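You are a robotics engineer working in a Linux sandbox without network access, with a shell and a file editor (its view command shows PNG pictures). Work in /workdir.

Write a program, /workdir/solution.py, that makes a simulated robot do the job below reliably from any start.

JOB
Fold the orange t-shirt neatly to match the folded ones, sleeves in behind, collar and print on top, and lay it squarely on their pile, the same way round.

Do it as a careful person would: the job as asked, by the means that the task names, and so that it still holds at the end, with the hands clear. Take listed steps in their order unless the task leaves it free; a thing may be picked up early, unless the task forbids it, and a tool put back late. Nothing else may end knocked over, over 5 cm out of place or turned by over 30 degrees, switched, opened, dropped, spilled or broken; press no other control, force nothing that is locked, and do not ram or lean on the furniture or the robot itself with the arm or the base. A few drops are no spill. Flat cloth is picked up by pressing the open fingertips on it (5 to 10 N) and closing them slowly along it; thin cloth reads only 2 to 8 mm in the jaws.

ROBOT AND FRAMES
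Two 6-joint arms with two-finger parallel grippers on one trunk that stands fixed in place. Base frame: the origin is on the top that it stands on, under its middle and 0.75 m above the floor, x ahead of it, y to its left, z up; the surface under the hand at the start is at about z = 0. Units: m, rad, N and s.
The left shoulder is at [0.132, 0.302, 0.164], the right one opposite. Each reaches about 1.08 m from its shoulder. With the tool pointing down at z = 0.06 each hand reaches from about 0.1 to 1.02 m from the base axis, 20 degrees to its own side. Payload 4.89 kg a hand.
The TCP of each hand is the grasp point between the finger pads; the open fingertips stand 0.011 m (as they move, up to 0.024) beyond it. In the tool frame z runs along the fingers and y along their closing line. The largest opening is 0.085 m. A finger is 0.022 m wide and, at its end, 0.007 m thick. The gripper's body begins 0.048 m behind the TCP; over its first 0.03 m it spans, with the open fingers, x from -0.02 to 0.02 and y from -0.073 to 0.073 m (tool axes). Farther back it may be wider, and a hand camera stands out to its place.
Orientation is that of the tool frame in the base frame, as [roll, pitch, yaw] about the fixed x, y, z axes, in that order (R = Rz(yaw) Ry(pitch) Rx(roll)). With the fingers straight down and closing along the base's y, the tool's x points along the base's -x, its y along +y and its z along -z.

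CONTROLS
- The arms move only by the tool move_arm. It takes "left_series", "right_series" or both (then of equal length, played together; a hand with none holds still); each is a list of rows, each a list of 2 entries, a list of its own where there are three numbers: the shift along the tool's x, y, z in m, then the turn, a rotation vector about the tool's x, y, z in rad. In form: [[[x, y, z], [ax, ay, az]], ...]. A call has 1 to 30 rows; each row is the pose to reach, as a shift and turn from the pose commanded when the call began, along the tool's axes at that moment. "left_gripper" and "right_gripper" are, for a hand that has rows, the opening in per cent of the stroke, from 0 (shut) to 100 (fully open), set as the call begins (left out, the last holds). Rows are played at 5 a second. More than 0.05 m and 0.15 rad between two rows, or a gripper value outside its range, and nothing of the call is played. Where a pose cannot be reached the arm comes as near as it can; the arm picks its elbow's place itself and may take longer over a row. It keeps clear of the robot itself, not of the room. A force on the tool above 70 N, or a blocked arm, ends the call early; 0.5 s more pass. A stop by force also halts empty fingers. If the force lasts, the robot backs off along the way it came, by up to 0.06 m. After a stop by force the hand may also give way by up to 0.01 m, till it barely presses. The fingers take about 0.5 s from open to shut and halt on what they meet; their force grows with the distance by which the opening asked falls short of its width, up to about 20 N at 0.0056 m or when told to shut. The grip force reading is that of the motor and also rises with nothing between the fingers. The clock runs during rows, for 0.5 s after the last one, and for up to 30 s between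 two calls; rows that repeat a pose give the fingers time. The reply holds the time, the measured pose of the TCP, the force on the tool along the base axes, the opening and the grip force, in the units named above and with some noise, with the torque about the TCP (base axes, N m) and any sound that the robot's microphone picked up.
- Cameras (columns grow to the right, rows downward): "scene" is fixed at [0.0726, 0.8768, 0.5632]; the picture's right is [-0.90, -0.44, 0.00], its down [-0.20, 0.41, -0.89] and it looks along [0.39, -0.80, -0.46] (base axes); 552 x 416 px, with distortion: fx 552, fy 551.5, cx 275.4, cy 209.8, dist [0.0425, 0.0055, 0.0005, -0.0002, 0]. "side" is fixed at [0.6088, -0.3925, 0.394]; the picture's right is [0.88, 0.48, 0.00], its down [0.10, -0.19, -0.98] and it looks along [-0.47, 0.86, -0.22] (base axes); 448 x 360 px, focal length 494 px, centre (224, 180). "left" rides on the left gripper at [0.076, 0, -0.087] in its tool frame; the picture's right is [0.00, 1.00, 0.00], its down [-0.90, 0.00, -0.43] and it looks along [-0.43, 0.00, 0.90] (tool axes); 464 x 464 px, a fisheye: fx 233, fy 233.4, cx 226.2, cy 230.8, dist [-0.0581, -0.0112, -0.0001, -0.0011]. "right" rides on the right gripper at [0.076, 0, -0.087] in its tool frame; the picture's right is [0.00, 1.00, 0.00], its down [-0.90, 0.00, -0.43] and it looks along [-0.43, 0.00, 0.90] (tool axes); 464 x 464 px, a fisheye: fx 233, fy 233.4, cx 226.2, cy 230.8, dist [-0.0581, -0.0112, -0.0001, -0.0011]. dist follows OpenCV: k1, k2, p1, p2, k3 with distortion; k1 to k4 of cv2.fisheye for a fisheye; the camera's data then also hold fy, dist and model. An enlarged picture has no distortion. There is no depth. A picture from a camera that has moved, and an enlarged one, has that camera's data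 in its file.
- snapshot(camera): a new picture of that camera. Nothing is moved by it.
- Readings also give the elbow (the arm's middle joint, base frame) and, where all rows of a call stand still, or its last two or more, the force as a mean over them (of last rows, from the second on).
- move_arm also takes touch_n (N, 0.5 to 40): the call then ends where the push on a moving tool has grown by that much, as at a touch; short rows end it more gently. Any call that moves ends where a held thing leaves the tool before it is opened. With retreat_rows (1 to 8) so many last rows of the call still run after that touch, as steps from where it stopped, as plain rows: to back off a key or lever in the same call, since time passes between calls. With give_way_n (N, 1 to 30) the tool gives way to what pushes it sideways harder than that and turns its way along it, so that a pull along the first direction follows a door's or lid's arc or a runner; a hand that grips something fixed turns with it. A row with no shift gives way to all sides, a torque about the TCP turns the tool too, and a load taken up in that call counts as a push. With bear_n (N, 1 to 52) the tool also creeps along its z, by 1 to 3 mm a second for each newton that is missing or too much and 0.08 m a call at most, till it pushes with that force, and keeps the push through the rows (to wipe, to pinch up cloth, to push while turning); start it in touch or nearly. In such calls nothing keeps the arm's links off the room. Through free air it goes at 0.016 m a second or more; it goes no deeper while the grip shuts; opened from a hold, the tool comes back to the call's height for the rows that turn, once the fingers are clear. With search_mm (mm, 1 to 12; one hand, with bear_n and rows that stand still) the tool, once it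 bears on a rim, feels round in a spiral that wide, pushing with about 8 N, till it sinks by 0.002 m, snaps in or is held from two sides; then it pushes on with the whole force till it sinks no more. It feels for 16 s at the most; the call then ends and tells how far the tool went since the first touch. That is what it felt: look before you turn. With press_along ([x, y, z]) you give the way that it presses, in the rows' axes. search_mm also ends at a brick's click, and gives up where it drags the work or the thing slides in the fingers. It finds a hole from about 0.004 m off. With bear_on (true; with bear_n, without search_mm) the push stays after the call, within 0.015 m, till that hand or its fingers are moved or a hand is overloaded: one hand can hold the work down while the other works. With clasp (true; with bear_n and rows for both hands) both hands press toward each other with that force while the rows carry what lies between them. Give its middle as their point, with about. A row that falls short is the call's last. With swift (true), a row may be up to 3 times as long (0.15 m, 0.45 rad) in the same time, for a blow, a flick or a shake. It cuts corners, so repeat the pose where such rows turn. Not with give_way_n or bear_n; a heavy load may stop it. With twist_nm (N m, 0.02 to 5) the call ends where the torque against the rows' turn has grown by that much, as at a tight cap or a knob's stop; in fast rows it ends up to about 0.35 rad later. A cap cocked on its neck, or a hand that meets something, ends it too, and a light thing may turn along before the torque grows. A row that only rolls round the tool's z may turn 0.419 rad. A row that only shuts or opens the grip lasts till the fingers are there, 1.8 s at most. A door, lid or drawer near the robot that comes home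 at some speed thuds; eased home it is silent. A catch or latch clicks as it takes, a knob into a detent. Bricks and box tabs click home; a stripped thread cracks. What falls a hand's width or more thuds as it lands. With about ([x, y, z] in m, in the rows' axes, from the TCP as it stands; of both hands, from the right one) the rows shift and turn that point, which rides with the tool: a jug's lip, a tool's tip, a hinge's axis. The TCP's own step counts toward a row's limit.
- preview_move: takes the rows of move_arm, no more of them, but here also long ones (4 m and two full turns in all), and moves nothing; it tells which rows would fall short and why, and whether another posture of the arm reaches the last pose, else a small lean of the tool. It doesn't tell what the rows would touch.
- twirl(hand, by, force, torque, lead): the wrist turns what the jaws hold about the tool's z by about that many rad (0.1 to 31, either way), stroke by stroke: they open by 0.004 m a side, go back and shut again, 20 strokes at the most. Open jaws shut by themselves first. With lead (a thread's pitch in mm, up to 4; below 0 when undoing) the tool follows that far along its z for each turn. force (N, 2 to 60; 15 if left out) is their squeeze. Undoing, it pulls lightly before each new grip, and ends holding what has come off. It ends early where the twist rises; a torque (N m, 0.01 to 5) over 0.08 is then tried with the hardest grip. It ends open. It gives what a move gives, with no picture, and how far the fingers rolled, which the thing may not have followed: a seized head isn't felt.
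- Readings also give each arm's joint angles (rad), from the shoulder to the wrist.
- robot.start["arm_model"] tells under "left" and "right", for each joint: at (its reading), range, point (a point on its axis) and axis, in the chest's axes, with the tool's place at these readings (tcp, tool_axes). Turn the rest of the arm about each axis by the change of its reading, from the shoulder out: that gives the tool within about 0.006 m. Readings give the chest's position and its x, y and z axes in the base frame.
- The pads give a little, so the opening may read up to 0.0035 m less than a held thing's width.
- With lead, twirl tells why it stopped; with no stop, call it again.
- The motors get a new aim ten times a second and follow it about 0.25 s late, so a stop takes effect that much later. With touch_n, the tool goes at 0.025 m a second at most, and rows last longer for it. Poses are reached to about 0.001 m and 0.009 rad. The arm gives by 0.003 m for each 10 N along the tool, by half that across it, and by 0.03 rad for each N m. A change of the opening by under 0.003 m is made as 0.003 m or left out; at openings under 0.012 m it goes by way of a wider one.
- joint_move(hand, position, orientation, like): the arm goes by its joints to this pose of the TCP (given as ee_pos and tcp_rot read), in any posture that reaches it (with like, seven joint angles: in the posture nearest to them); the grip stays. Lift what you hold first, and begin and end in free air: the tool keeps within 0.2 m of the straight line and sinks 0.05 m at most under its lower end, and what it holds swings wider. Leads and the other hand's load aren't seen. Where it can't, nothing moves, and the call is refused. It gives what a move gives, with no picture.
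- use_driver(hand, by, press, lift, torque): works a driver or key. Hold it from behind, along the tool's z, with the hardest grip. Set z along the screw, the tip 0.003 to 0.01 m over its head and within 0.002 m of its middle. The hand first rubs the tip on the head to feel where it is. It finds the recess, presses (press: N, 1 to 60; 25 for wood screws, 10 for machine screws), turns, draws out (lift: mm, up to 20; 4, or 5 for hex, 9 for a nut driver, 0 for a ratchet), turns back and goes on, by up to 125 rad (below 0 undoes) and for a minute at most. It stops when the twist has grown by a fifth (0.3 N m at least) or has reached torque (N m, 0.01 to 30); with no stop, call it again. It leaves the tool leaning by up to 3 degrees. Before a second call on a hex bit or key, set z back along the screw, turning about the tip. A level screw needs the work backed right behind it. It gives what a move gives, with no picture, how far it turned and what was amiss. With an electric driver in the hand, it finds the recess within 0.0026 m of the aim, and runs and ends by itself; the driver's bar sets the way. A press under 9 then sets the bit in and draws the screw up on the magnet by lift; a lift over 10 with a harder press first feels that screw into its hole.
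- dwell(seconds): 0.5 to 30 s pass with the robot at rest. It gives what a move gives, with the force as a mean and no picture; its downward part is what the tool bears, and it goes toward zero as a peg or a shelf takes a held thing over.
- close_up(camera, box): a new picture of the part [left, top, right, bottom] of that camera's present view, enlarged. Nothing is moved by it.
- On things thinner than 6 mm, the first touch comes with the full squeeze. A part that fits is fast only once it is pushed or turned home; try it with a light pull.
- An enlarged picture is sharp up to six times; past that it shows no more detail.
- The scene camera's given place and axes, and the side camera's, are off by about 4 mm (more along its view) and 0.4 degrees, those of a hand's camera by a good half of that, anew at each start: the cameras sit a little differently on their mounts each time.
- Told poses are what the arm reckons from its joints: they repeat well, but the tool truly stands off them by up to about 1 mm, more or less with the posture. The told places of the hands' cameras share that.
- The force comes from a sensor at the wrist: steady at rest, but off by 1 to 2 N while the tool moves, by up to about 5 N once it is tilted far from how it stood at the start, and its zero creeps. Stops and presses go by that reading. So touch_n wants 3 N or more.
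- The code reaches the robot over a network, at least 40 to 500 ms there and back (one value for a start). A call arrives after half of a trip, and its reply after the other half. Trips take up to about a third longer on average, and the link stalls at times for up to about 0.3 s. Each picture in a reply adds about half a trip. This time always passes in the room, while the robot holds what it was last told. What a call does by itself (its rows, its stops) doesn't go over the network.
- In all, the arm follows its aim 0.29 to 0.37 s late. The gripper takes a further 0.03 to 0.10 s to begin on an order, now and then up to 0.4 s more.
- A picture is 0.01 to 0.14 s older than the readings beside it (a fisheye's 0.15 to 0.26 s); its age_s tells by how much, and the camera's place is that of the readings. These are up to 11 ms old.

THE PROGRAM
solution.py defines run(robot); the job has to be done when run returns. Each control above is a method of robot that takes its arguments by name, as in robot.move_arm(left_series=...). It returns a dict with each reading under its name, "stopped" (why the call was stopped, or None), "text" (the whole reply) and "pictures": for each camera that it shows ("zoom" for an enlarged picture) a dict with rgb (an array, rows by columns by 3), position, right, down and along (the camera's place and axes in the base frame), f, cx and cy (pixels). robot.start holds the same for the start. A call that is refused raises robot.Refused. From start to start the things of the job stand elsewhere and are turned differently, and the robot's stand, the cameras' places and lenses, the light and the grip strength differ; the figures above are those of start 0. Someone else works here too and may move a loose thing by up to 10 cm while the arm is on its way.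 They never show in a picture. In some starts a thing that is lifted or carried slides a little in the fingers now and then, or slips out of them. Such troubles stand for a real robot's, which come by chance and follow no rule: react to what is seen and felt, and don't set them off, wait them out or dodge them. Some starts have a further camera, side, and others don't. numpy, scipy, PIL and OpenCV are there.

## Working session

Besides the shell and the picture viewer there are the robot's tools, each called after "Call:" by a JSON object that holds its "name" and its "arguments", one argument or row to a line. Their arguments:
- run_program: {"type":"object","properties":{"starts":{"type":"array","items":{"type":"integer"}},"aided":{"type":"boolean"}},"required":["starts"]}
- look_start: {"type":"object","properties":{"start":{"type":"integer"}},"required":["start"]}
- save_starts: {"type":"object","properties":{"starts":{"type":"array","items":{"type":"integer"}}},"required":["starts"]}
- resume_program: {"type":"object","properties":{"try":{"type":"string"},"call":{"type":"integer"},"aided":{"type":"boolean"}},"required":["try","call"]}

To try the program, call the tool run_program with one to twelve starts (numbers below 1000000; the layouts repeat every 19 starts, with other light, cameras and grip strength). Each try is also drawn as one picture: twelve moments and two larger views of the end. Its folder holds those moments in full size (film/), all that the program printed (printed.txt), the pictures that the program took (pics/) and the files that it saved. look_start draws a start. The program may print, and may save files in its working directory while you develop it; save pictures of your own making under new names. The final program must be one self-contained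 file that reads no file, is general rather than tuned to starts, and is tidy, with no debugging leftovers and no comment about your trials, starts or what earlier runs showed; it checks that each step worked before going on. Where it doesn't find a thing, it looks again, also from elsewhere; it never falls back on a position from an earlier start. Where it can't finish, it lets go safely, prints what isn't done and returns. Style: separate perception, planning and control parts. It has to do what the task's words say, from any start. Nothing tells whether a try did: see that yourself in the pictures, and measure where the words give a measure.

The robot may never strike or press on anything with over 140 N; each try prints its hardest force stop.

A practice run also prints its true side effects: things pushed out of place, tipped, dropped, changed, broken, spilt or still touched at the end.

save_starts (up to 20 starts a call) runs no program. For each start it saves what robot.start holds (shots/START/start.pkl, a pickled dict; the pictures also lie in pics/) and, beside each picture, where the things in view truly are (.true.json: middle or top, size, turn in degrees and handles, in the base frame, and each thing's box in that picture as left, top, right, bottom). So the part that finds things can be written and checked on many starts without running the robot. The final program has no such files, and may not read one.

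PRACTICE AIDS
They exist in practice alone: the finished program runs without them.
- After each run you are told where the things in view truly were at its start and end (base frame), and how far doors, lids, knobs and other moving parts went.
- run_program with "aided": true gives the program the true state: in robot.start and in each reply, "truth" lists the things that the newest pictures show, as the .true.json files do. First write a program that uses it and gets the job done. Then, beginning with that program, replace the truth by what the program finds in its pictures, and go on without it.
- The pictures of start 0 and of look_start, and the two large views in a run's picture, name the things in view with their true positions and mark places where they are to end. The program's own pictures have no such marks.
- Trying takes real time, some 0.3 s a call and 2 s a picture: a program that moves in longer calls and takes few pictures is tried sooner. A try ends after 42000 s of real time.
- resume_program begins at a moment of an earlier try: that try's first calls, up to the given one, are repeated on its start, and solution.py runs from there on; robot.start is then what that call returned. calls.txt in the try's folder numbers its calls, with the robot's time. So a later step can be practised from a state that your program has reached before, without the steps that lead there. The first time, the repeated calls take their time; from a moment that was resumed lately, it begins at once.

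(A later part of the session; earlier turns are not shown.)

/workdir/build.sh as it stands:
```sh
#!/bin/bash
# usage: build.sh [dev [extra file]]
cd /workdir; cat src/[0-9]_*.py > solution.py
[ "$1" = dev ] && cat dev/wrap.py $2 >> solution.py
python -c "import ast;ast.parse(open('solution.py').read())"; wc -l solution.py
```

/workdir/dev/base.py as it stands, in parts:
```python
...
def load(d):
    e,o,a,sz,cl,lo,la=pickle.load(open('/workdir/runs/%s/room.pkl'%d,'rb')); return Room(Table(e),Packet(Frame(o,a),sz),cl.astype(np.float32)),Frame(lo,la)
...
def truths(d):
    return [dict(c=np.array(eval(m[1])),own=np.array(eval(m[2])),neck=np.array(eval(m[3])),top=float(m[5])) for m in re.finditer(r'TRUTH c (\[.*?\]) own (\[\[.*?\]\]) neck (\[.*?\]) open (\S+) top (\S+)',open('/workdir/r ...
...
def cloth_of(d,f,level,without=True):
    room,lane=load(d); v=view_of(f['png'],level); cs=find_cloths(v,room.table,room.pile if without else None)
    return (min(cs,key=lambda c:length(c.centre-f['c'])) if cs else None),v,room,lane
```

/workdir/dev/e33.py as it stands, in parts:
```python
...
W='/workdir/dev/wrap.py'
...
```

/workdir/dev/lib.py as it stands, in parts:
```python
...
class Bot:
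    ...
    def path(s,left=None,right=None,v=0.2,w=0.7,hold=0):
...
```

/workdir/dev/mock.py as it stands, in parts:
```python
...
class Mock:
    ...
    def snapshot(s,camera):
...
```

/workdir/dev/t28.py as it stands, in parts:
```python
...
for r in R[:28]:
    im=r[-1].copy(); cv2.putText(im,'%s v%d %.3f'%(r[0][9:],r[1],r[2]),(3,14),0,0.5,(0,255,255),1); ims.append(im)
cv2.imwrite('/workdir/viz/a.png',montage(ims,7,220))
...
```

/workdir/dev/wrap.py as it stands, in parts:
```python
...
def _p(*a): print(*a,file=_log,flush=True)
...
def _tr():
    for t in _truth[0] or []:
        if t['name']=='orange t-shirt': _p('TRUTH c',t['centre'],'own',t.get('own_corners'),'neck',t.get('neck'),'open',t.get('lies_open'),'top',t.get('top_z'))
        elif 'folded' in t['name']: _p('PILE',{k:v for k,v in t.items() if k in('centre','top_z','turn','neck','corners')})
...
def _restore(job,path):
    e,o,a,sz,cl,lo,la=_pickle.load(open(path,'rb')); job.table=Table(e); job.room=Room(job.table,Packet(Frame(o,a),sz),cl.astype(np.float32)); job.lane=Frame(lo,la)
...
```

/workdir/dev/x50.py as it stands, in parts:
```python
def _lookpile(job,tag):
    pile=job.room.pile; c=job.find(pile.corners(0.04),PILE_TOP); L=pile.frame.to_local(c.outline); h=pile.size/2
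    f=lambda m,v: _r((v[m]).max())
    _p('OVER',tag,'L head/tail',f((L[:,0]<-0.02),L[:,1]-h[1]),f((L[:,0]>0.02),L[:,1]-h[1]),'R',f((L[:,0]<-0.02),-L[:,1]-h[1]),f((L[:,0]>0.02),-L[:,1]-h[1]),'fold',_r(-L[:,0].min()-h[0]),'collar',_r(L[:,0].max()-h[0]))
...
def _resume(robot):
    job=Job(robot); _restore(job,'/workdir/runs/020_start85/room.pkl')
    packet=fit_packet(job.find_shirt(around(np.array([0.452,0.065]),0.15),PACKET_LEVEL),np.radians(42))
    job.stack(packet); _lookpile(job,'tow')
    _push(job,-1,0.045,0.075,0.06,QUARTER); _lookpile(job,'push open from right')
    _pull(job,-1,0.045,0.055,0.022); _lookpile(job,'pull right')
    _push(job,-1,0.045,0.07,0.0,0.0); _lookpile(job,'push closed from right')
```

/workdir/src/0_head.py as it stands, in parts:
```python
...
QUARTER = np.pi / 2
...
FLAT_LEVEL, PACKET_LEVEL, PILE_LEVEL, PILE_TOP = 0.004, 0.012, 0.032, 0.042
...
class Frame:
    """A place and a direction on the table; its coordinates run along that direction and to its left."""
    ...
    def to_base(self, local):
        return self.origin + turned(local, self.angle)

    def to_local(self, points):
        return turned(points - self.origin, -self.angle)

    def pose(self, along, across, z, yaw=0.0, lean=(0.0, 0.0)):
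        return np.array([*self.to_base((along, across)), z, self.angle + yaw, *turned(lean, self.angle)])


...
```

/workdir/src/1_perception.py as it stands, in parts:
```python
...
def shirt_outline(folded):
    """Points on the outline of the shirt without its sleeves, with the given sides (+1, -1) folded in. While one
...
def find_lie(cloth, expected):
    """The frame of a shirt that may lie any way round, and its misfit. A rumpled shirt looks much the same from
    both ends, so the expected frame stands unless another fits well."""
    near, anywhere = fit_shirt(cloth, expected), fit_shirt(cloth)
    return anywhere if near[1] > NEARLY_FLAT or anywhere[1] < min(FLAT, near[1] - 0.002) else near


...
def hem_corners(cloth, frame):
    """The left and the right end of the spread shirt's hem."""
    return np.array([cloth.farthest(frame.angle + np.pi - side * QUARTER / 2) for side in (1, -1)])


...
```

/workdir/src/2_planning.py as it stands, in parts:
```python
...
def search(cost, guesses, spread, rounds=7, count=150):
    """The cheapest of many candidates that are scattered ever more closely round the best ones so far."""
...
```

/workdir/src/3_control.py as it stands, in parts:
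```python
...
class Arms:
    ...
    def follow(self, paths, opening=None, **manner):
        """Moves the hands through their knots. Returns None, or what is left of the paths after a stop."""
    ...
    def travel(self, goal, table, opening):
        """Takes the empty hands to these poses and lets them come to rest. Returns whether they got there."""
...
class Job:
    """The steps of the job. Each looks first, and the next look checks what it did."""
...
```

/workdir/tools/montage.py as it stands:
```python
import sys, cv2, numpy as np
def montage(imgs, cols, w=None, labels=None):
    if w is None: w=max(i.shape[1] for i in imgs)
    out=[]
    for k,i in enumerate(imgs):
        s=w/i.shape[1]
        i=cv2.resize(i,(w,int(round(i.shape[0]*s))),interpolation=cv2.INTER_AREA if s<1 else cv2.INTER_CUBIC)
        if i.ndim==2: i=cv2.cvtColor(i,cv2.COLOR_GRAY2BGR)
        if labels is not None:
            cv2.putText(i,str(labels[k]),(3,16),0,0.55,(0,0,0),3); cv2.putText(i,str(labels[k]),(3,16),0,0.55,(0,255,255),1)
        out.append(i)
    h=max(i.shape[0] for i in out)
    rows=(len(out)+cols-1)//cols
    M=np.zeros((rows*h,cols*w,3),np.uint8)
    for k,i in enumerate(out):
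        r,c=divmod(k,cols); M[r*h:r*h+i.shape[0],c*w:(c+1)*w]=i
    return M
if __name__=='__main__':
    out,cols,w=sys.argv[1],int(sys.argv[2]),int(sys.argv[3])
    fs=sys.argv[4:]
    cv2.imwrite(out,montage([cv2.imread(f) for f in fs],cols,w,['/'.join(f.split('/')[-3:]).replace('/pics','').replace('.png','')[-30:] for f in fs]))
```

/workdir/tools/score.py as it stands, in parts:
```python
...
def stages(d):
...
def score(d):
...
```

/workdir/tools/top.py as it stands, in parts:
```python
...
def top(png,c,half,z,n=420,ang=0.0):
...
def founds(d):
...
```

View /workdir/viz/a.png

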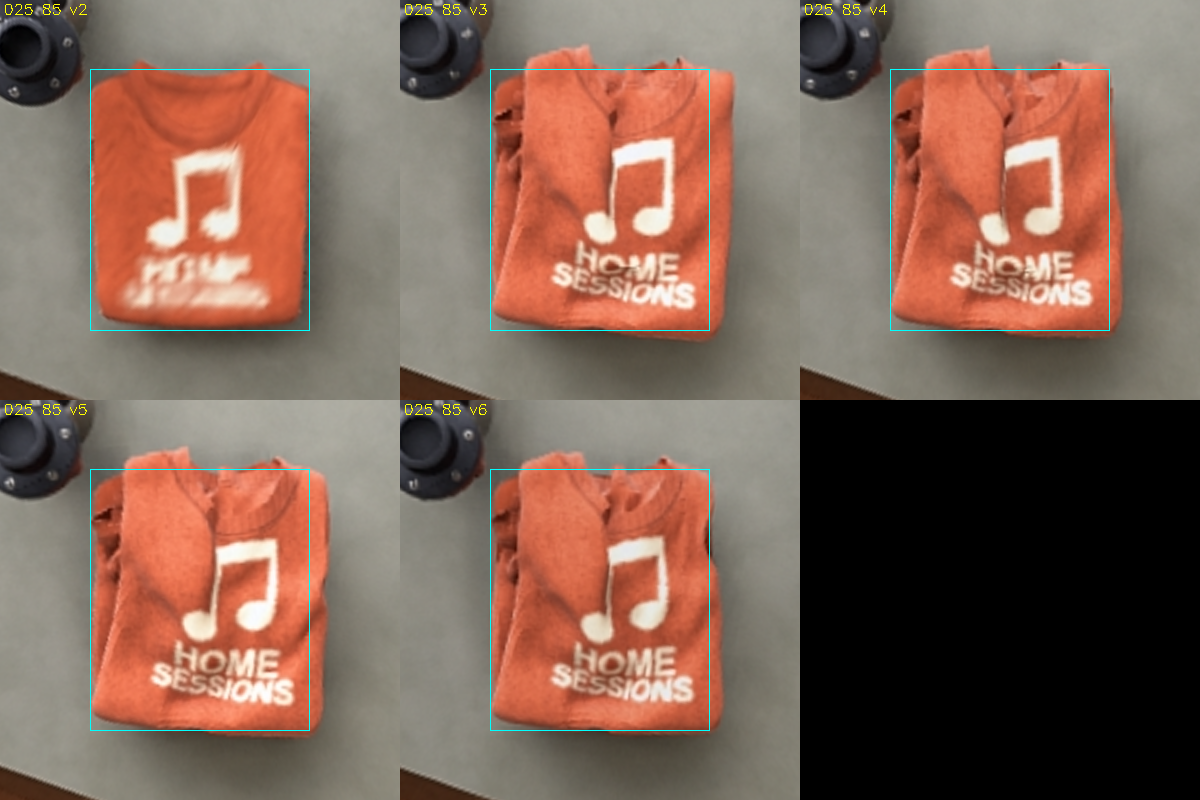

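```bash
cd /workdir; python - <<'E'
import sys,cv2
sys.path.insert(0,'/workdir/tools')
from top import *
ims=[]
for d,vs in (('020_start85',(5,7,8,10)),):
    for f in founds('/workdir/runs/'+d):
        if f['v'] in vs: ims.append(top(f['png'],f['c'],max(0.16,f['span']/2+0.01),f['z'],300,f['ang']))
cv2.imwrite('/workdir/viz/a.png',montage(ims,4,300))
E
```

```text
(no output)
```

View /workdir/viz/a.png

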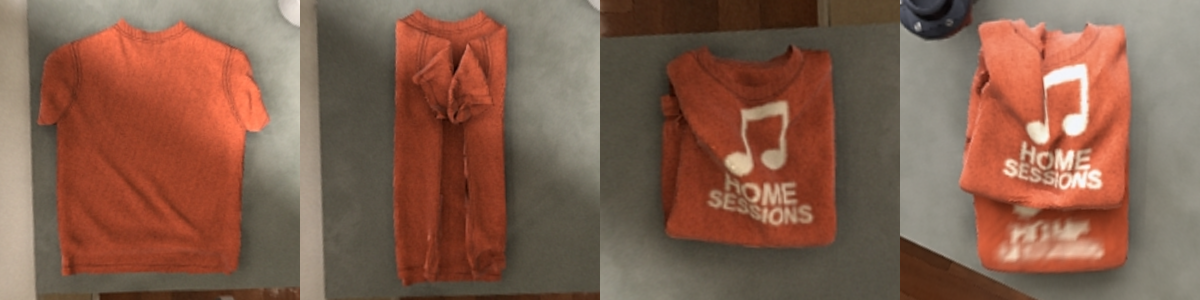

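```bash
cd /workdir; python - <<'E'
s=open('dev/x50.py').read().split('def _resume')[0]
s+='''def _resume(robot):
    job=Job(robot); _restore(job,'/workdir/runs/025_start85/room.pkl'); a=job.arms; F=job.room.pile.frame; h='right'
    def side(tag):
        p=a.poses[h].copy(); a.travel({h:F.pose(0.0,-0.24,0.10,QUARTER,(0,-0.45))},job.table,0.085); robot.snapshot(camera=h); _p(tag); _tr()
    side('BEFORE')
    y=np.pi*round((a.poses[h][3]-F.angle)/np.pi)
    a.travel({h:F.pose(-0.085,0,0.13,y)},job.table,0.06)
    for u in (-0.085,-0.045,-0.005,0.035,0.075):
        a.follow({h:[F.pose(u,0,z,y) for z in (0.115,0.09,0.068,0.068)]}); a.follow({h:[F.pose(u,0,0.125,y)]}); robot.snapshot(camera=h); _p('PAT',u); _tr()
    side('AFTER'); _lookpile(job,'pat')
'''
open('dev/x51.py','w').write(s)
E
./build.sh dev dev/x51.py
```

```text
1510 solution.py
```

Call:
{"name": "resume_program", "arguments": {
  "try": "025_start85",
  "call": 88,
  "aided": true
}}

```text
start 85: the program ran to its end; ended at 252 s after 22 calls; force stops 0; side effects: none; picture: runs/026_start85/film.png
truly, at the start (base frame, m): orange t-shirt middle [0.306, 0.127, 0.034], its own corners (two of the hem, then the upper outer ends) [[0.349, 0.06, 0.001], [0.304, 0.116, 0.001], [0.363, 0.22, 0.001], [0.279, 0.051, 0.001]], the middle of its top edge [0.276, 0.204, 0.009], 18% lying open
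truly, at the end (base frame, m): orange t-shirt middle [-0.227, -0.066, 0.054], its own corners (two of the hem, then the upper outer ends) [[-0.141, -0.063, 0.05], [-0.169, -0.12, 0.055], [-0.258, -0.105, 0.05], [-0.171, -0.027, 0.057]], the middle of its top edge [-0.135, -0.124, 0.052], 27% lying open; folded orange t-shirt middle [-0.215, -0.064, 0.031], turned -116.0 degrees; folded orange t-shirt middle [-0.206, -0.065, 0.01], turned -118.0 degrees; red plug middle [-0.304, -0.32, 0.007], turned 45.0 degrees; red plug middle [-0.333, -0.35, 0.007], turned 45.0 degrees
truly, parts that move: window handle turns from 0 (shut) to 90 (open) degrees: 0 at the start, 0 to 0 on the way, 0 at the end; synthesizer tune knob turns from 0 (shut) to 270 (open) degrees: 135 at the start, 135 to 135 on the way, 135 at the end; synthesizer speed knob turns from 0 (shut) to 270 (open) degrees: 135 at the start, 135 to 135 on the way, 135 at the end; synthesizer decay knob turns from 0 (shut) to 270 (open) degrees: 135 at the start, 135 to 135 on the way, 135 at the end; synthesizer level knob turns from 0 (shut) to 270 (open) degrees: 135 at the start, 135 to 135 on the way, 135 at the end
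204 s real, t=251
```

```bash
cd /workdir; grep -v '^  view\|^PILE' runs/026_start85/log.txt | sed -E 's/ t=[0-9.]+ \([0-9]+s\)//; s/, /,/g; s/own .* neck/neck/' | cut -c1-170; ls runs/026_start85/pics; python - <<'E'
import sys,cv2,glob
sys.path.insert(0,'/workdir/tools')
from montage import montage
fs=sorted(glob.glob('/workdir/runs/026_start85/pics/*_right.png'))
ims=[cv2.resize(cv2.imread(f)[20:330,70:380],(420,420),interpolation=cv2.INTER_CUBIC) for f in (fs[-8],fs[-2],fs[-1])]
cv2.imwrite('/workdir/viz/a.png',montage(ims,3,420))
E
```

```text
Mon Dec 28 21:37:37 2026
  #1 n=16 left_gripper=100.0 l [0.647,0.066,0.42] o=0.0853 F=[0.2,0.1,0.0] r [-0.324,-0.277,0.1] o=0.0853 F=[1.4,0.3,-0.5] 
BEFORE
TRUTH c [-0.228,-0.066,0.056] neck [-0.135,-0.122,0.052] open 0.26 top 0.086
  #3 n=16 left_gripper=70.6 l [0.647,0.066,0.42] o=0.0603 F=[0.5,-0.2,0.1] r [-0.298,-0.023,0.13] o=0.0600 F=[0.7,-1.1,0.2] 
  #4 n=4 r [-0.298,-0.023,0.07] o=0.0603 F=[0.2,-0.5,4.4] 
  #5 n=2 r [-0.298,-0.023,0.125] o=0.0600 F=[1.2,0.2,-0.3] 
PAT -0.085
TRUTH c [-0.228,-0.066,0.056] neck [-0.135,-0.122,0.052] open 0.27 top 0.086
  #7 n=4 r [-0.262,-0.04,0.07] o=0.0603 F=[1.8,-0.5,4.8] 
  #8 n=2 r [-0.262,-0.04,0.125] o=0.0600 F=[0.7,-0.3,-0.5] 
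PAT -0.045
TRUTH c [-0.228,-0.066,0.055] neck [-0.135,-0.122,0.052] open 0.27 top 0.085
  #10 n=4 r [-0.226,-0.057,0.071] o=0.0609 F=[1.4,-1.6,7.5] 
  #11 n=2 r [-0.225,-0.057,0.125] o=0.0600 F=[0.9,0.1,-0.7] 
PAT -0.005
TRUTH c [-0.228,-0.066,0.055] neck [-0.136,-0.122,0.052] open 0.27 top 0.084
  #13 n=4 r [-0.19,-0.074,0.07] o=0.0603 F=[1.3,-0.5,7.1] 
  #14 n=2 r [-0.189,-0.074,0.126] o=0.0600 F=[0.5,-0.8,-0.5] 
PAT 0.035
TRUTH c [-0.227,-0.066,0.055] neck [-0.136,-0.123,0.052] open 0.27 top 0.08
  #16 n=4 r [-0.153,-0.091,0.069] o=0.0603 F=[-0.2,-0.9,4.6] 
  #17 n=2 r [-0.153,-0.091,0.126] o=0.0600 F=[1.3,-0.3,0.8] 
PAT 0.075
TRUTH c [-0.227,-0.066,0.054] neck [-0.135,-0.124,0.052] open 0.27 top 0.08
  #19 n=16 left_gripper=100.0 l [0.648,0.066,0.42] o=0.0853 F=[-0.1,-0.3,-0.2] r [-0.324,-0.276,0.1] o=0.0853 F=[1.9,0.3,-0.7] 
AFTER
TRUTH c [-0.227,-0.066,0.054] neck [-0.135,-0.124,0.052] open 0.27 top 0.08
  #21 n=17 left_gripper=58.8 l [0.648,0.066,0.42] o=0.0505 F=[0.1,-0.3,-0.5] r [-0.158,-0.099,0.311] o=0.0499 F=[0.0,-0.6,-0.2] 
FOUND v01 #22 c=[-0.225,-0.07] area=0.041 span=0.272 unseen=0.00 white=1548
TRUTH c [-0.227,-0.066,0.054] neck [-0.135,-0.124,0.052] open 0.27 top 0.08
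OVER pat L head/tail -0.001 -0.002 R 0.016 0.022 fold 0.011 collar 0.017
CALLS 22
114_right.json
114_right.png
117_right.json
117_right.png
121_right.json
121_right.png
124_right.json
124_right.png
128_right.json
128_right.png
131_right.json
131_right.png
134_right.json
134_right.png
137_right.json
137_right.png
139_right.json
139_right.png
```

View /workdir/viz/a.png

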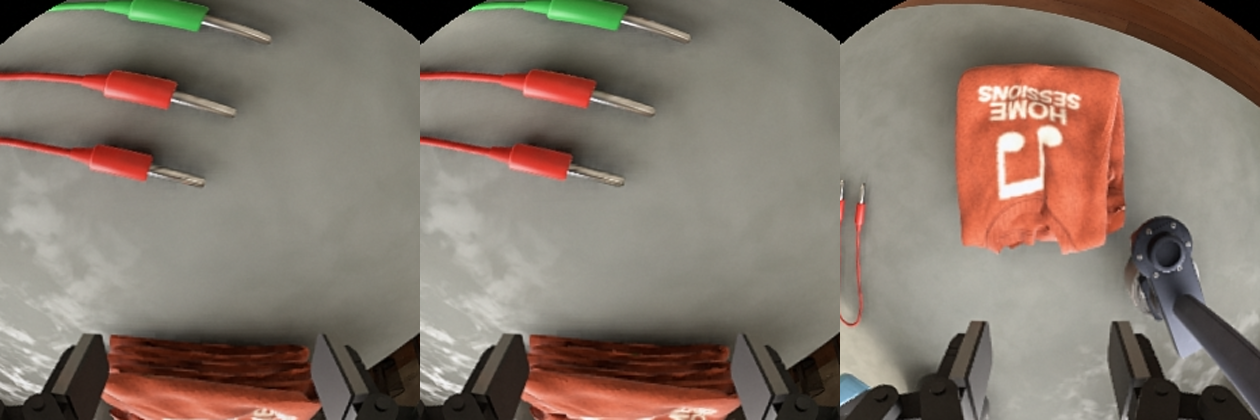

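```bash
cd /workdir; export OMP_NUM_THREADS=1 OPENBLAS_NUM_THREADS=1; cat > dev/t52.py <<'E'
exec(open('/workdir/dev/base.py').read())
out=[]
for p in sorted(glob.glob('/workdir/runs/0[12][0-9]_start*/room.pkl')):
    d=p.split('/')[-2]
    if not '018'<=d[:3]<='024': continue
    txt=open('/workdir/runs/%s/log.txt'%d).read(); F={f['v']:f for f in _top.founds('/workdir/runs/'+d)}
    parts=re.split(r'FOUND v(\d+)',txt); prev=''
    for k in range(1,len(parts),2):
        v=int(parts[k]); body=parts[k+1]; st=re.search(r'STEP plan_(\w+)',body); st=st[1] if st else ''
        m=re.search(r'FIT \(\) .* misfit (\S+)',body)
        if m and v in F and prev in('hem_lift','corner_lift') and (st=='side_fold' or prev=='hem_lift'):
            try:
                c,view,room,lane=cloth_of(d,F[v],FLAT_LEVEL); fr,mis=find_lie(c,lane); L=fr.to_local(c.outline); h=fr.to_local(hem_corners(c,fr))
                wid=[L[np.abs(L[:,0]-a)<0.006,1].max()-L[np.abs(L[:,0]-a)<0.006,1].min() for a in (0.03,0.1,0.17,0.23)]
                pk=re.search(r'PACKET \(\[.*?\], \S+, (\[.*?\])',txt.split('FOUND v%02d'%v)[1].split('STEP plan_half_fold')[-1]) if st=='side_fold' and 'plan_half_fold' in txt else None
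                out.append((mis,d,v,prev[:4],st[:4],h[0,1]-h[1,1],np.array(wid),c.area,pk[1] if pk else '',F[v],fr,c.outline))
            except Exception as e: print(d,v,e)
        if st: prev=st
out.sort(key=lambda r:r[0]); pickle.dump([(r[0],r[1],r[2],r[4],r[9],r[10].origin,r[10].angle) for r in out],open('/workdir/dev/flats.pkl','wb'))
for r in out: print('%.3f %s v%d %s>%s hem %.3f min w %.3f area %.3f %s'%(r[0],r[1][1:3]+r[1][9:].rjust(4),r[2],r[3],r[4],r[5],r[6].min(),r[7],r[8]))
E
python dev/t52.py | tail -n 52
```

```text
0.018 22 221 v5 hem_>hem_ hem 0.283 min w 0.302 area 0.134 
0.019 22 224 v12 hem_>hem_ hem 0.278 min w 0.298 area 0.129 
0.019 22 174 v6 hem_>hem_ hem 0.263 min w 0.293 area 0.129 
0.020 22 224 v6 hem_>hem_ hem 0.274 min w 0.294 area 0.127 
0.020 24 290 v11 hem_>corn hem 0.291 min w 0.292 area 0.128 
0.021 22 174 v5 hem_>hem_ hem 0.276 min w 0.284 area 0.131 
0.021 24 287 v7 corn>side hem 0.280 min w 0.298 area 0.131 [0.196, 0.194]
0.022 22 221 v23 hem_>hem_ hem 0.271 min w 0.297 area 0.129 
0.022 24 289 v5 hem_>side hem 0.278 min w 0.285 area 0.129 [0.194, 0.182]
0.022 22 224 v11 hem_>hem_ hem 0.290 min w 0.301 area 0.127 
0.022 22 224 v5 hem_>hem_ hem 0.280 min w 0.306 area 0.130 
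0.022 24 297 v8 hem_>side hem 0.268 min w 0.269 area 0.127 [0.201, 0.184]
0.023 22 221 v18 hem_>hem_ hem 0.281 min w 0.298 area 0.127 
0.025 22 224 v14 hem_>hem_ hem 0.256 min w 0.277 area 0.125 
0.025 22 221 v24 hem_>hem_ hem 0.276 min w 0.292 area 0.129 
0.025 24 285 v7 corn>side hem 0.271 min w 0.276 area 0.119 [0.204, 0.201]
0.025 22 221 v21 hem_>hem_ hem 0.278 min w 0.295 area 0.126 
0.025 22 221 v22 hem_>hem_ hem 0.282 min w 0.293 area 0.126 
0.025 22 224 v13 hem_>hem_ hem 0.282 min w 0.302 area 0.126 
0.026 22 221 v7 hem_>hem_ hem 0.251 min w 0.273 area 0.126 
0.026 24 290 v9 hem_>hem_ hem 0.309 min w 0.301 area 0.124 
0.026 22 221 v11 hem_>hem_ hem 0.278 min w 0.286 area 0.123 
0.027 22 224 v9 hem_>hem_ hem 0.284 min w 0.298 area 0.126 
0.031 22 221 v19 hem_>hem_ hem 0.267 min w 0.292 area 0.123 
0.031 22 221 v13 hem_>hem_ hem 0.291 min w 0.291 area 0.127 
0.031 22 221 v15 hem_>hem_ hem 0.254 min w 0.278 area 0.122 
0.033 24 290 v7 hem_>corn hem 0.313 min w 0.285 area 0.116 
0.033 22 224 v7 hem_>hem_ hem 0.222 min w 0.260 area 0.125 
0.033 22 221 v14 hem_>hem_ hem 0.283 min w 0.295 area 0.124 
0.034 23 258 v9 hem_>hem_ hem 0.282 min w 0.287 area 0.128 
0.036 22 224 v8 hem_>hem_ hem 0.289 min w 0.292 area 0.127 
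0.036 22 221 v8 hem_>hem_ hem 0.273 min w 0.302 area 0.129 
0.036 22 224 v16 hem_>corn hem 0.290 min w 0.304 area 0.127 
0.037 23 258 v11 hem_>hem_ hem 0.265 min w 0.276 area 0.122 
0.038 22 174 v8 hem_>hem_ hem 0.282 min w 0.296 area 0.126 
0.039 22 221 v12 hem_>hem_ hem 0.246 min w 0.256 area 0.119 
0.039 22 221 v6 hem_>hem_ hem 0.277 min w 0.297 area 0.121 
0.040 22 224 v15 hem_>hem_ hem 0.385 min w 0.293 area 0.118 
0.040 22 221 v20 hem_>hem_ hem 0.289 min w 0.300 area 0.124 
0.043 22 221 v9 hem_>hem_ hem 0.285 min w 0.310 area 0.128 
0.048 22 174 v7 hem_>hem_ hem 0.223 min w 0.249 area 0.121 
0.048 23 258 v13 hem_>hem_ hem 0.228 min w 0.236 area 0.107 
0.049 22 221 v16 hem_>corn hem 0.293 min w 0.292 area 0.118 
0.060 23 258 v12 hem_>hem_ hem 0.219 min w 0.243 area 0.111 
0.067 24 294 v10 hem_>hem_ hem 0.314 min w 0.250 area 0.094 
0.090 23 258 v20 hem_>hem_ hem 0.304 min w 0.273 area 0.089 
0.100 18  60 v5 hem_>hem_ hem 0.255 min w 0.248 area 0.083 
0.115 24 290 v5 hem_>corn hem 0.136 min w 0.128 area 0.055 
0.127 24 292 v20 hem_>corn hem 0.176 min w 0.161 area 0.058 
0.141 23 258 v14 hem_>corn hem 0.216 min w 0.143 area 0.055 
0.160 24 292 v8 hem_>corn hem 0.216 min w 0.128 area 0.051 
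0.161 24 294 v11 hem_>corn hem 0.199 min w 0.147 area 0.056 
```

```bash
cd /workdir; export OMP_NUM_THREADS=1 OPENBLAS_NUM_THREADS=1; python - <<'E'
exec(open('/workdir/dev/base.py').read())
R=pickle.load(open('/workdir/dev/flats.pkl','rb'))
# first lay of each run only
first={}
for r in sorted(R,key=lambda r:r[2]): first.setdefault(r[1],r)
print(' '.join('%s:%d'%(r[1][9:],round(1000*r[0])) for r in sorted(first.values(),key=lambda r:r[0])))
sel=[r for r in sorted(first.values(),key=lambda r:r[0]) if 0.012<r[0]<0.04][-15:]
ims=[]
for r in sel:
    F=Frame(r[5],r[6]); im=_top.top(r[4]['png'],F.to_base((0.22,0)),0.27,0.004,250,F.angle)
    for q in shirt_outline(()): cv2.circle(im,(int(125-q[1]/0.54*250),int(125-(q[0]-0.22)/0.54*250)),1,(255,255,0),-1)
    cv2.putText(im,'%s v%d %.3f'%(r[1][9:],r[2],r[0]),(3,14),0,0.5,(0,255,255),1); ims.append(im)
cv2.imwrite('/workdir/viz/a.png',montage(ims,5,250))
E
```

```text
292:4 91:5 281:7 118:7 85:7 287:7 63:7 98:8 203:8 270:8 259:8 120:8 112:8 58:9 300:9 274:9 72:9 57:10 70:10 258:10 293:10 65:10 105:10 127:10 284:10 73:10 121:11 74:11 179:11 250:11 299:12 268:12 95:12 64:12 298:12 288:13 294:13 283:13 88:13 181:13 156:13 285:14 226:14 153:14 84:14 206:14 197:15 152:15 254:16 261:16 297:16 247:17 221:18 174:21 289:22 224:22 60:100 290:115
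```

View /workdir/viz/a.png

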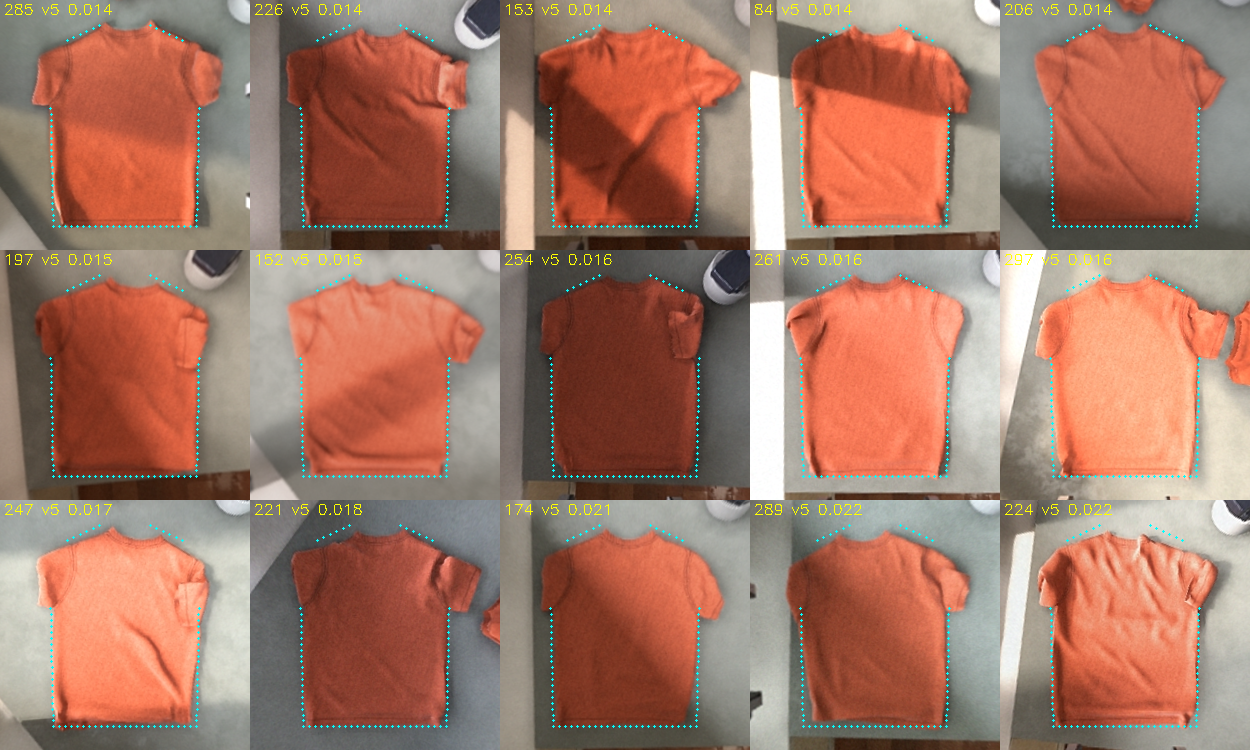

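```bash
cd /workdir; python tools/seq.py 260 5 024_start289:5-8,11 024_start292:5-9; grep -E '^(FIT|STEP|CARRY|TROUBLE|PACKET|LANE)' runs/024_start289/log.txt | cut -c1-150 | tail -n 16;  grep -E '^(FIT|STEP|CARRY|TROUBLE|PACKET|LANE|TABLE)' runs/024_start292/log.txt | cut -c1-150 | head -n 20
```

```text
STEP plan_side_fold after #51 t=143
CARRY cost 0.0 gap 0.096 cpu 0.1 l [0.424, -0.092] yaw 47 lean [0.0, 0.0]
FIT {1} [0.55, 0.194] -131.6 misfit 0.017
STEP plan_side_fold after #60 t=157
CARRY cost 1.3 gap 0.022 cpu 0.3 l [0.426, 0.272] yaw 48 lean [0.0, 0.0] r [0.182, 0.099] yaw 48 lean [0.0, 0.0]
FIT {1, -1} [0.551, 0.194] -130.2 misfit 0.017
STEP plan_half_fold after #69 t=171
CARRY cost 2.4 gap 0.028 cpu 4.0 r [0.353, -0.157] yaw 120 lean [-0.1, -0.06] l [0.235, -0.06] yaw -40 lean [-0.15, -0.03]
PACKET ([0.484, 0.116], 48.6, [0.194, 0.182])
PACKET ([-0.241, -0.012], -50.8, [0.207, 0.174])
STEP plan_tow after #81 t=201
CARRY cost 4.0 gap 0.033 cpu 0.4 l [0.425, 0.05] yaw -41 lean [0.0, 0.0]
PACKET ([-0.064, -0.247], -5.2, [0.207, 0.185])
STEP plan_tow after #95 t=241
CARRY cost 2.0 gap 0.022 cpu 0.1 r [-0.159, -0.236] yaw 85 lean [0.01, 0.1]
PACKET ([-0.238, -0.013], -53.8, [0.213, 0.184])
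TABLE ['45:0.446', '135:0.367', '-45:0.430w']
PACKET None
PACKET ([-0.293, -0.049], -11.8, [0.208, 0.174])
LANE [0.436, 0.137] -128
FIT () [0.337, 0.184] -166.7 misfit 0.259
FIT () [0.165, 0.138] 14.1 misfit 0.271
STEP plan_draw_out after #9 t=14
CARRY cost 0.1 gap 0.042 cpu 0.2 l [0.246, 0.153] yaw 128 lean [0.0, 0.0]
FIT () [0.321, 0.042] -101.3 misfit 0.183
FIT () [0.172, -0.039] -27.3 misfit 0.236
STEP plan_corner_lift after #19 t=66
CARRY cost 3.7 gap 0.018 cpu 1.6 r [0.413, -0.037] yaw -25 lean [0.0, 0.0] l [0.255, 0.037] yaw -25 lean [-0.09, 0.04]
FIT () [0.367, 0.081] -131.8 misfit 0.162
FIT () [0.147, 0.084] -45.9 misfit 0.101
STEP plan_hem_lift after #35 t=104
CARRY cost 1.1 gap 0.021 cpu 0.4 r [0.455, -0.019] yaw 49 lean [0.0, 0.0] l [0.256, 0.155] yaw -131 lean [0.0, 0.0]
FIT () [0.439, 0.139] -127.7 misfit 0.004
FIT () [0.439, 0.139] -127.6 misfit 0.005
STEP plan_side_fold after #46 t=129
CARRY cost 1.6 gap 0.022 cpu 0.4 l [0.54, 0.045] yaw -128 lean [0.0, 0.0] r [0.385, -0.201] yaw 52 lean [-0.18, -0.24]
```

View /workdir/viz/a.png

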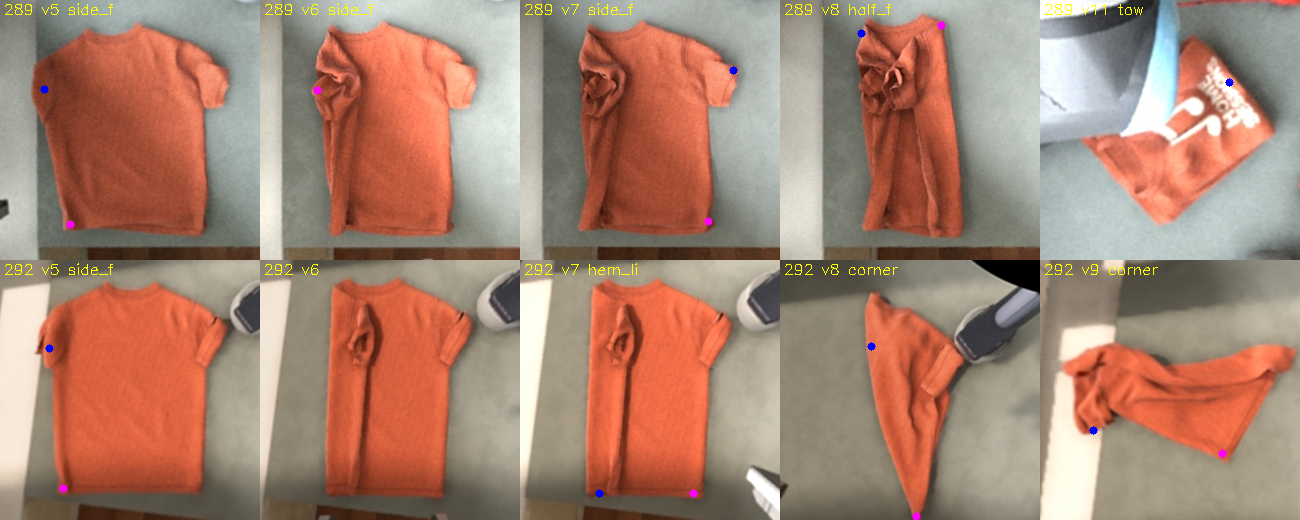

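```bash
cd /workdir; export OMP_NUM_THREADS=1 OPENBLAS_NUM_THREADS=1; cat > dev/t53.py <<'E'
exec(open('/workdir/tools/score.py').read().split("if __name__")[0])
for p in sorted(glob.glob('/workdir/runs/02[234]_start*')):
    d=p.split('/')[-1]; L=open(p+'/log.txt').read(); S=stages(d); H=[s for s in S if s[0]=='plan_half_fold' and s[2]]; W=[s for s in S if s[0]=='plan_tow']
    if len(H)<2 or not W or d[9:]=='299': continue
    top=[q for q in (np.array(eval(m)) for m in re.findall(r"PILE \{'centre': (\[.*?\])",L)) if q[2]>0.025][-1]; t=truths(d)[-1]; F=Frame(top[:2],H[-1][2].frame.angle)
    c=cloth_of(d,W[-1][1],0.05,False)[0]; O=F.to_local(c.outline)
    print(d[9:],'centre',F.to_local(t['c'][:2]),'hem',F.to_local(t['own'][:2,:2])[:,0],'neck',F.to_local(t['neck'][:2]),'top %.3f'%(t['top']-0.042),'outline',O.min(0),O.max(0),'meas',F.to_local(H[-1][2].frame.origin))
E
python dev/t53.py
```

```text
152 centre [ 0.005 -0.002] hem [0.078 0.075] neck [ 0.115 -0.003] top 0.038 outline [-0.107 -0.091] [0.119 0.09 ] meas [0.001 0.   ]
153 centre [-0.011 -0.006] hem [0.075 0.089] neck [ 0.091 -0.029] top 0.037 outline [-0.112 -0.108] [0.104 0.092] meas [-0.005  0.001]
156 centre [0.013 0.022] hem [0.11  0.124] neck [0.111 0.016] top 0.045 outline [-0.111 -0.087] [0.131 0.121] meas [0.013 0.004]
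174 centre [-0.01   0.019] hem [0.068 0.073] neck [ 0.096 -0.01 ] top 0.045 outline [-0.118 -0.084] [0.115 0.127] meas [-0.005  0.003]
179 centre [-0.002  0.017] hem [0.09  0.078] neck [0.102 0.029] top 0.052 outline [-0.112 -0.087] [0.118 0.109] meas [ 0.006 -0.   ]
181 centre [-0.008  0.005] hem [0.088 0.089] neck [ 0.09 -0.  ] top 0.035 outline [-0.114 -0.091] [0.105 0.119] meas [-0.004  0.   ]
197 centre [-0.022  0.005] hem [0.047 0.051] neck [0.076 0.018] top 0.047 outline [-0.12 -0.09] [0.102 0.099] meas [-0.006  0.002]
226 centre [-0.008  0.012] hem [0.069 0.071] neck [0.093 0.02 ] top 0.047 outline [-0.116 -0.091] [0.111 0.111] meas [-0.007  0.001]
247 centre [-0.006 -0.004] hem [0.045 0.091] neck [ 0.089 -0.003] top 0.040 outline [-0.107 -0.099] [0.11  0.093] meas [-0.003 -0.002]
250 centre [-0.01   0.008] hem [0.062 0.088] neck [0.096 0.009] top 0.049 outline [-0.115 -0.092] [0.122 0.114] meas [-0.006 -0.002]
254 centre [-0.004  0.001] hem [0.091 0.067] neck [0.102 0.006] top 0.042 outline [-0.105 -0.094] [0.115 0.098] meas [-0.003  0.001]
259 centre [-0.015 -0.007] hem [0.076 0.104] neck [ 0.083 -0.036] top 0.037 outline [-0.112 -0.105] [0.112 0.092] meas [-0.009 -0.002]
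261 centre [-0.006 -0.006] hem [0.09  0.059] neck [ 0.098 -0.015] top 0.046 outline [-0.106 -0.109] [0.113 0.087] meas [-0.004 -0.001]
268 centre [-0.007  0.007] hem [0.074 0.086] neck [ 0.101 -0.024] top 0.039 outline [-0.12  -0.087] [0.112 0.104] meas [-0.005  0.004]
270 centre [-0.006 -0.009] hem [0.083 0.081] neck [ 0.09  -0.035] top 0.042 outline [-0.112 -0.1  ] [0.112 0.091] meas [-0.006 -0.003]
274 centre [-0.007  0.   ] hem [0.096 0.106] neck [ 0.089 -0.017] top 0.042 outline [-0.109 -0.094] [0.123 0.109] meas [-0.004  0.   ]
283 centre [-0.001 -0.007] hem [0.092 0.092] neck [ 0.098 -0.027] top 0.044 outline [-0.11  -0.108] [0.108 0.089] meas [ 0.002 -0.   ]
284 centre [-0.008 -0.005] hem [0.074 0.09 ] neck [ 0.1   -0.027] top 0.037 outline [-0.114 -0.099] [0.11  0.109] meas [-0.005  0.003]
285 centre [-0.001 -0.013] hem [0.109 0.09 ] neck [0.097 0.008] top 0.047 outline [-0.107 -0.102] [0.115 0.089] meas [-0.003 -0.   ]
287 centre [-0.021  0.001] hem [0.082 0.073] neck [0.078 0.004] top 0.041 outline [-0.121 -0.1  ] [0.102 0.106] meas [-0.006  0.001]
288 centre [-0.022 -0.007] hem [0.093 0.062] neck [ 0.063 -0.024] top 0.046 outline [-0.117 -0.092] [0.102 0.086] meas [-0.006 -0.   ]
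289 centre [-0.005  0.   ] hem [0.101 0.091] neck [ 0.076 -0.018] top 0.054 outline [-0.108 -0.113] [0.111 0.094] meas [-0.001 -0.002]
290 centre [ 0.01 -0.02] hem [0.121 0.102] neck [ 0.097 -0.028] top 0.053 outline [-0.104 -0.115] [0.125 0.087] meas [ 0.006 -0.003]
293 centre [ 0.022 -0.034] hem [0.131 0.119] neck [ 0.115 -0.026] top 0.047 outline [-0.107 -0.117] [0.133 0.082] meas [ 0.027 -0.017]
294 centre [0.001 0.   ] hem [0.087 0.091] neck [ 0.1   -0.004] top 0.036 outline [-0.107 -0.097] [0.12  0.096] meas [-0.003 -0.   ]
297 centre [-0.006 -0.016] hem [0.106 0.094] neck [ 0.095 -0.035] top 0.040 outline [-0.107 -0.123] [0.113 0.083] meas [-0.003 -0.001]
298 centre [-0.003 -0.004] hem [0.085 0.084] neck [0.103 0.006] top 0.045 outline [-0.106 -0.104] [0.112 0.096] meas [-0.005  0.   ]
300 centre [-0.013 -0.004] hem [0.078 0.077] neck [ 0.091 -0.012] top 0.047 outline [-0.114 -0.091] [0.1  0.09] meas [-0.004  0.001]
```

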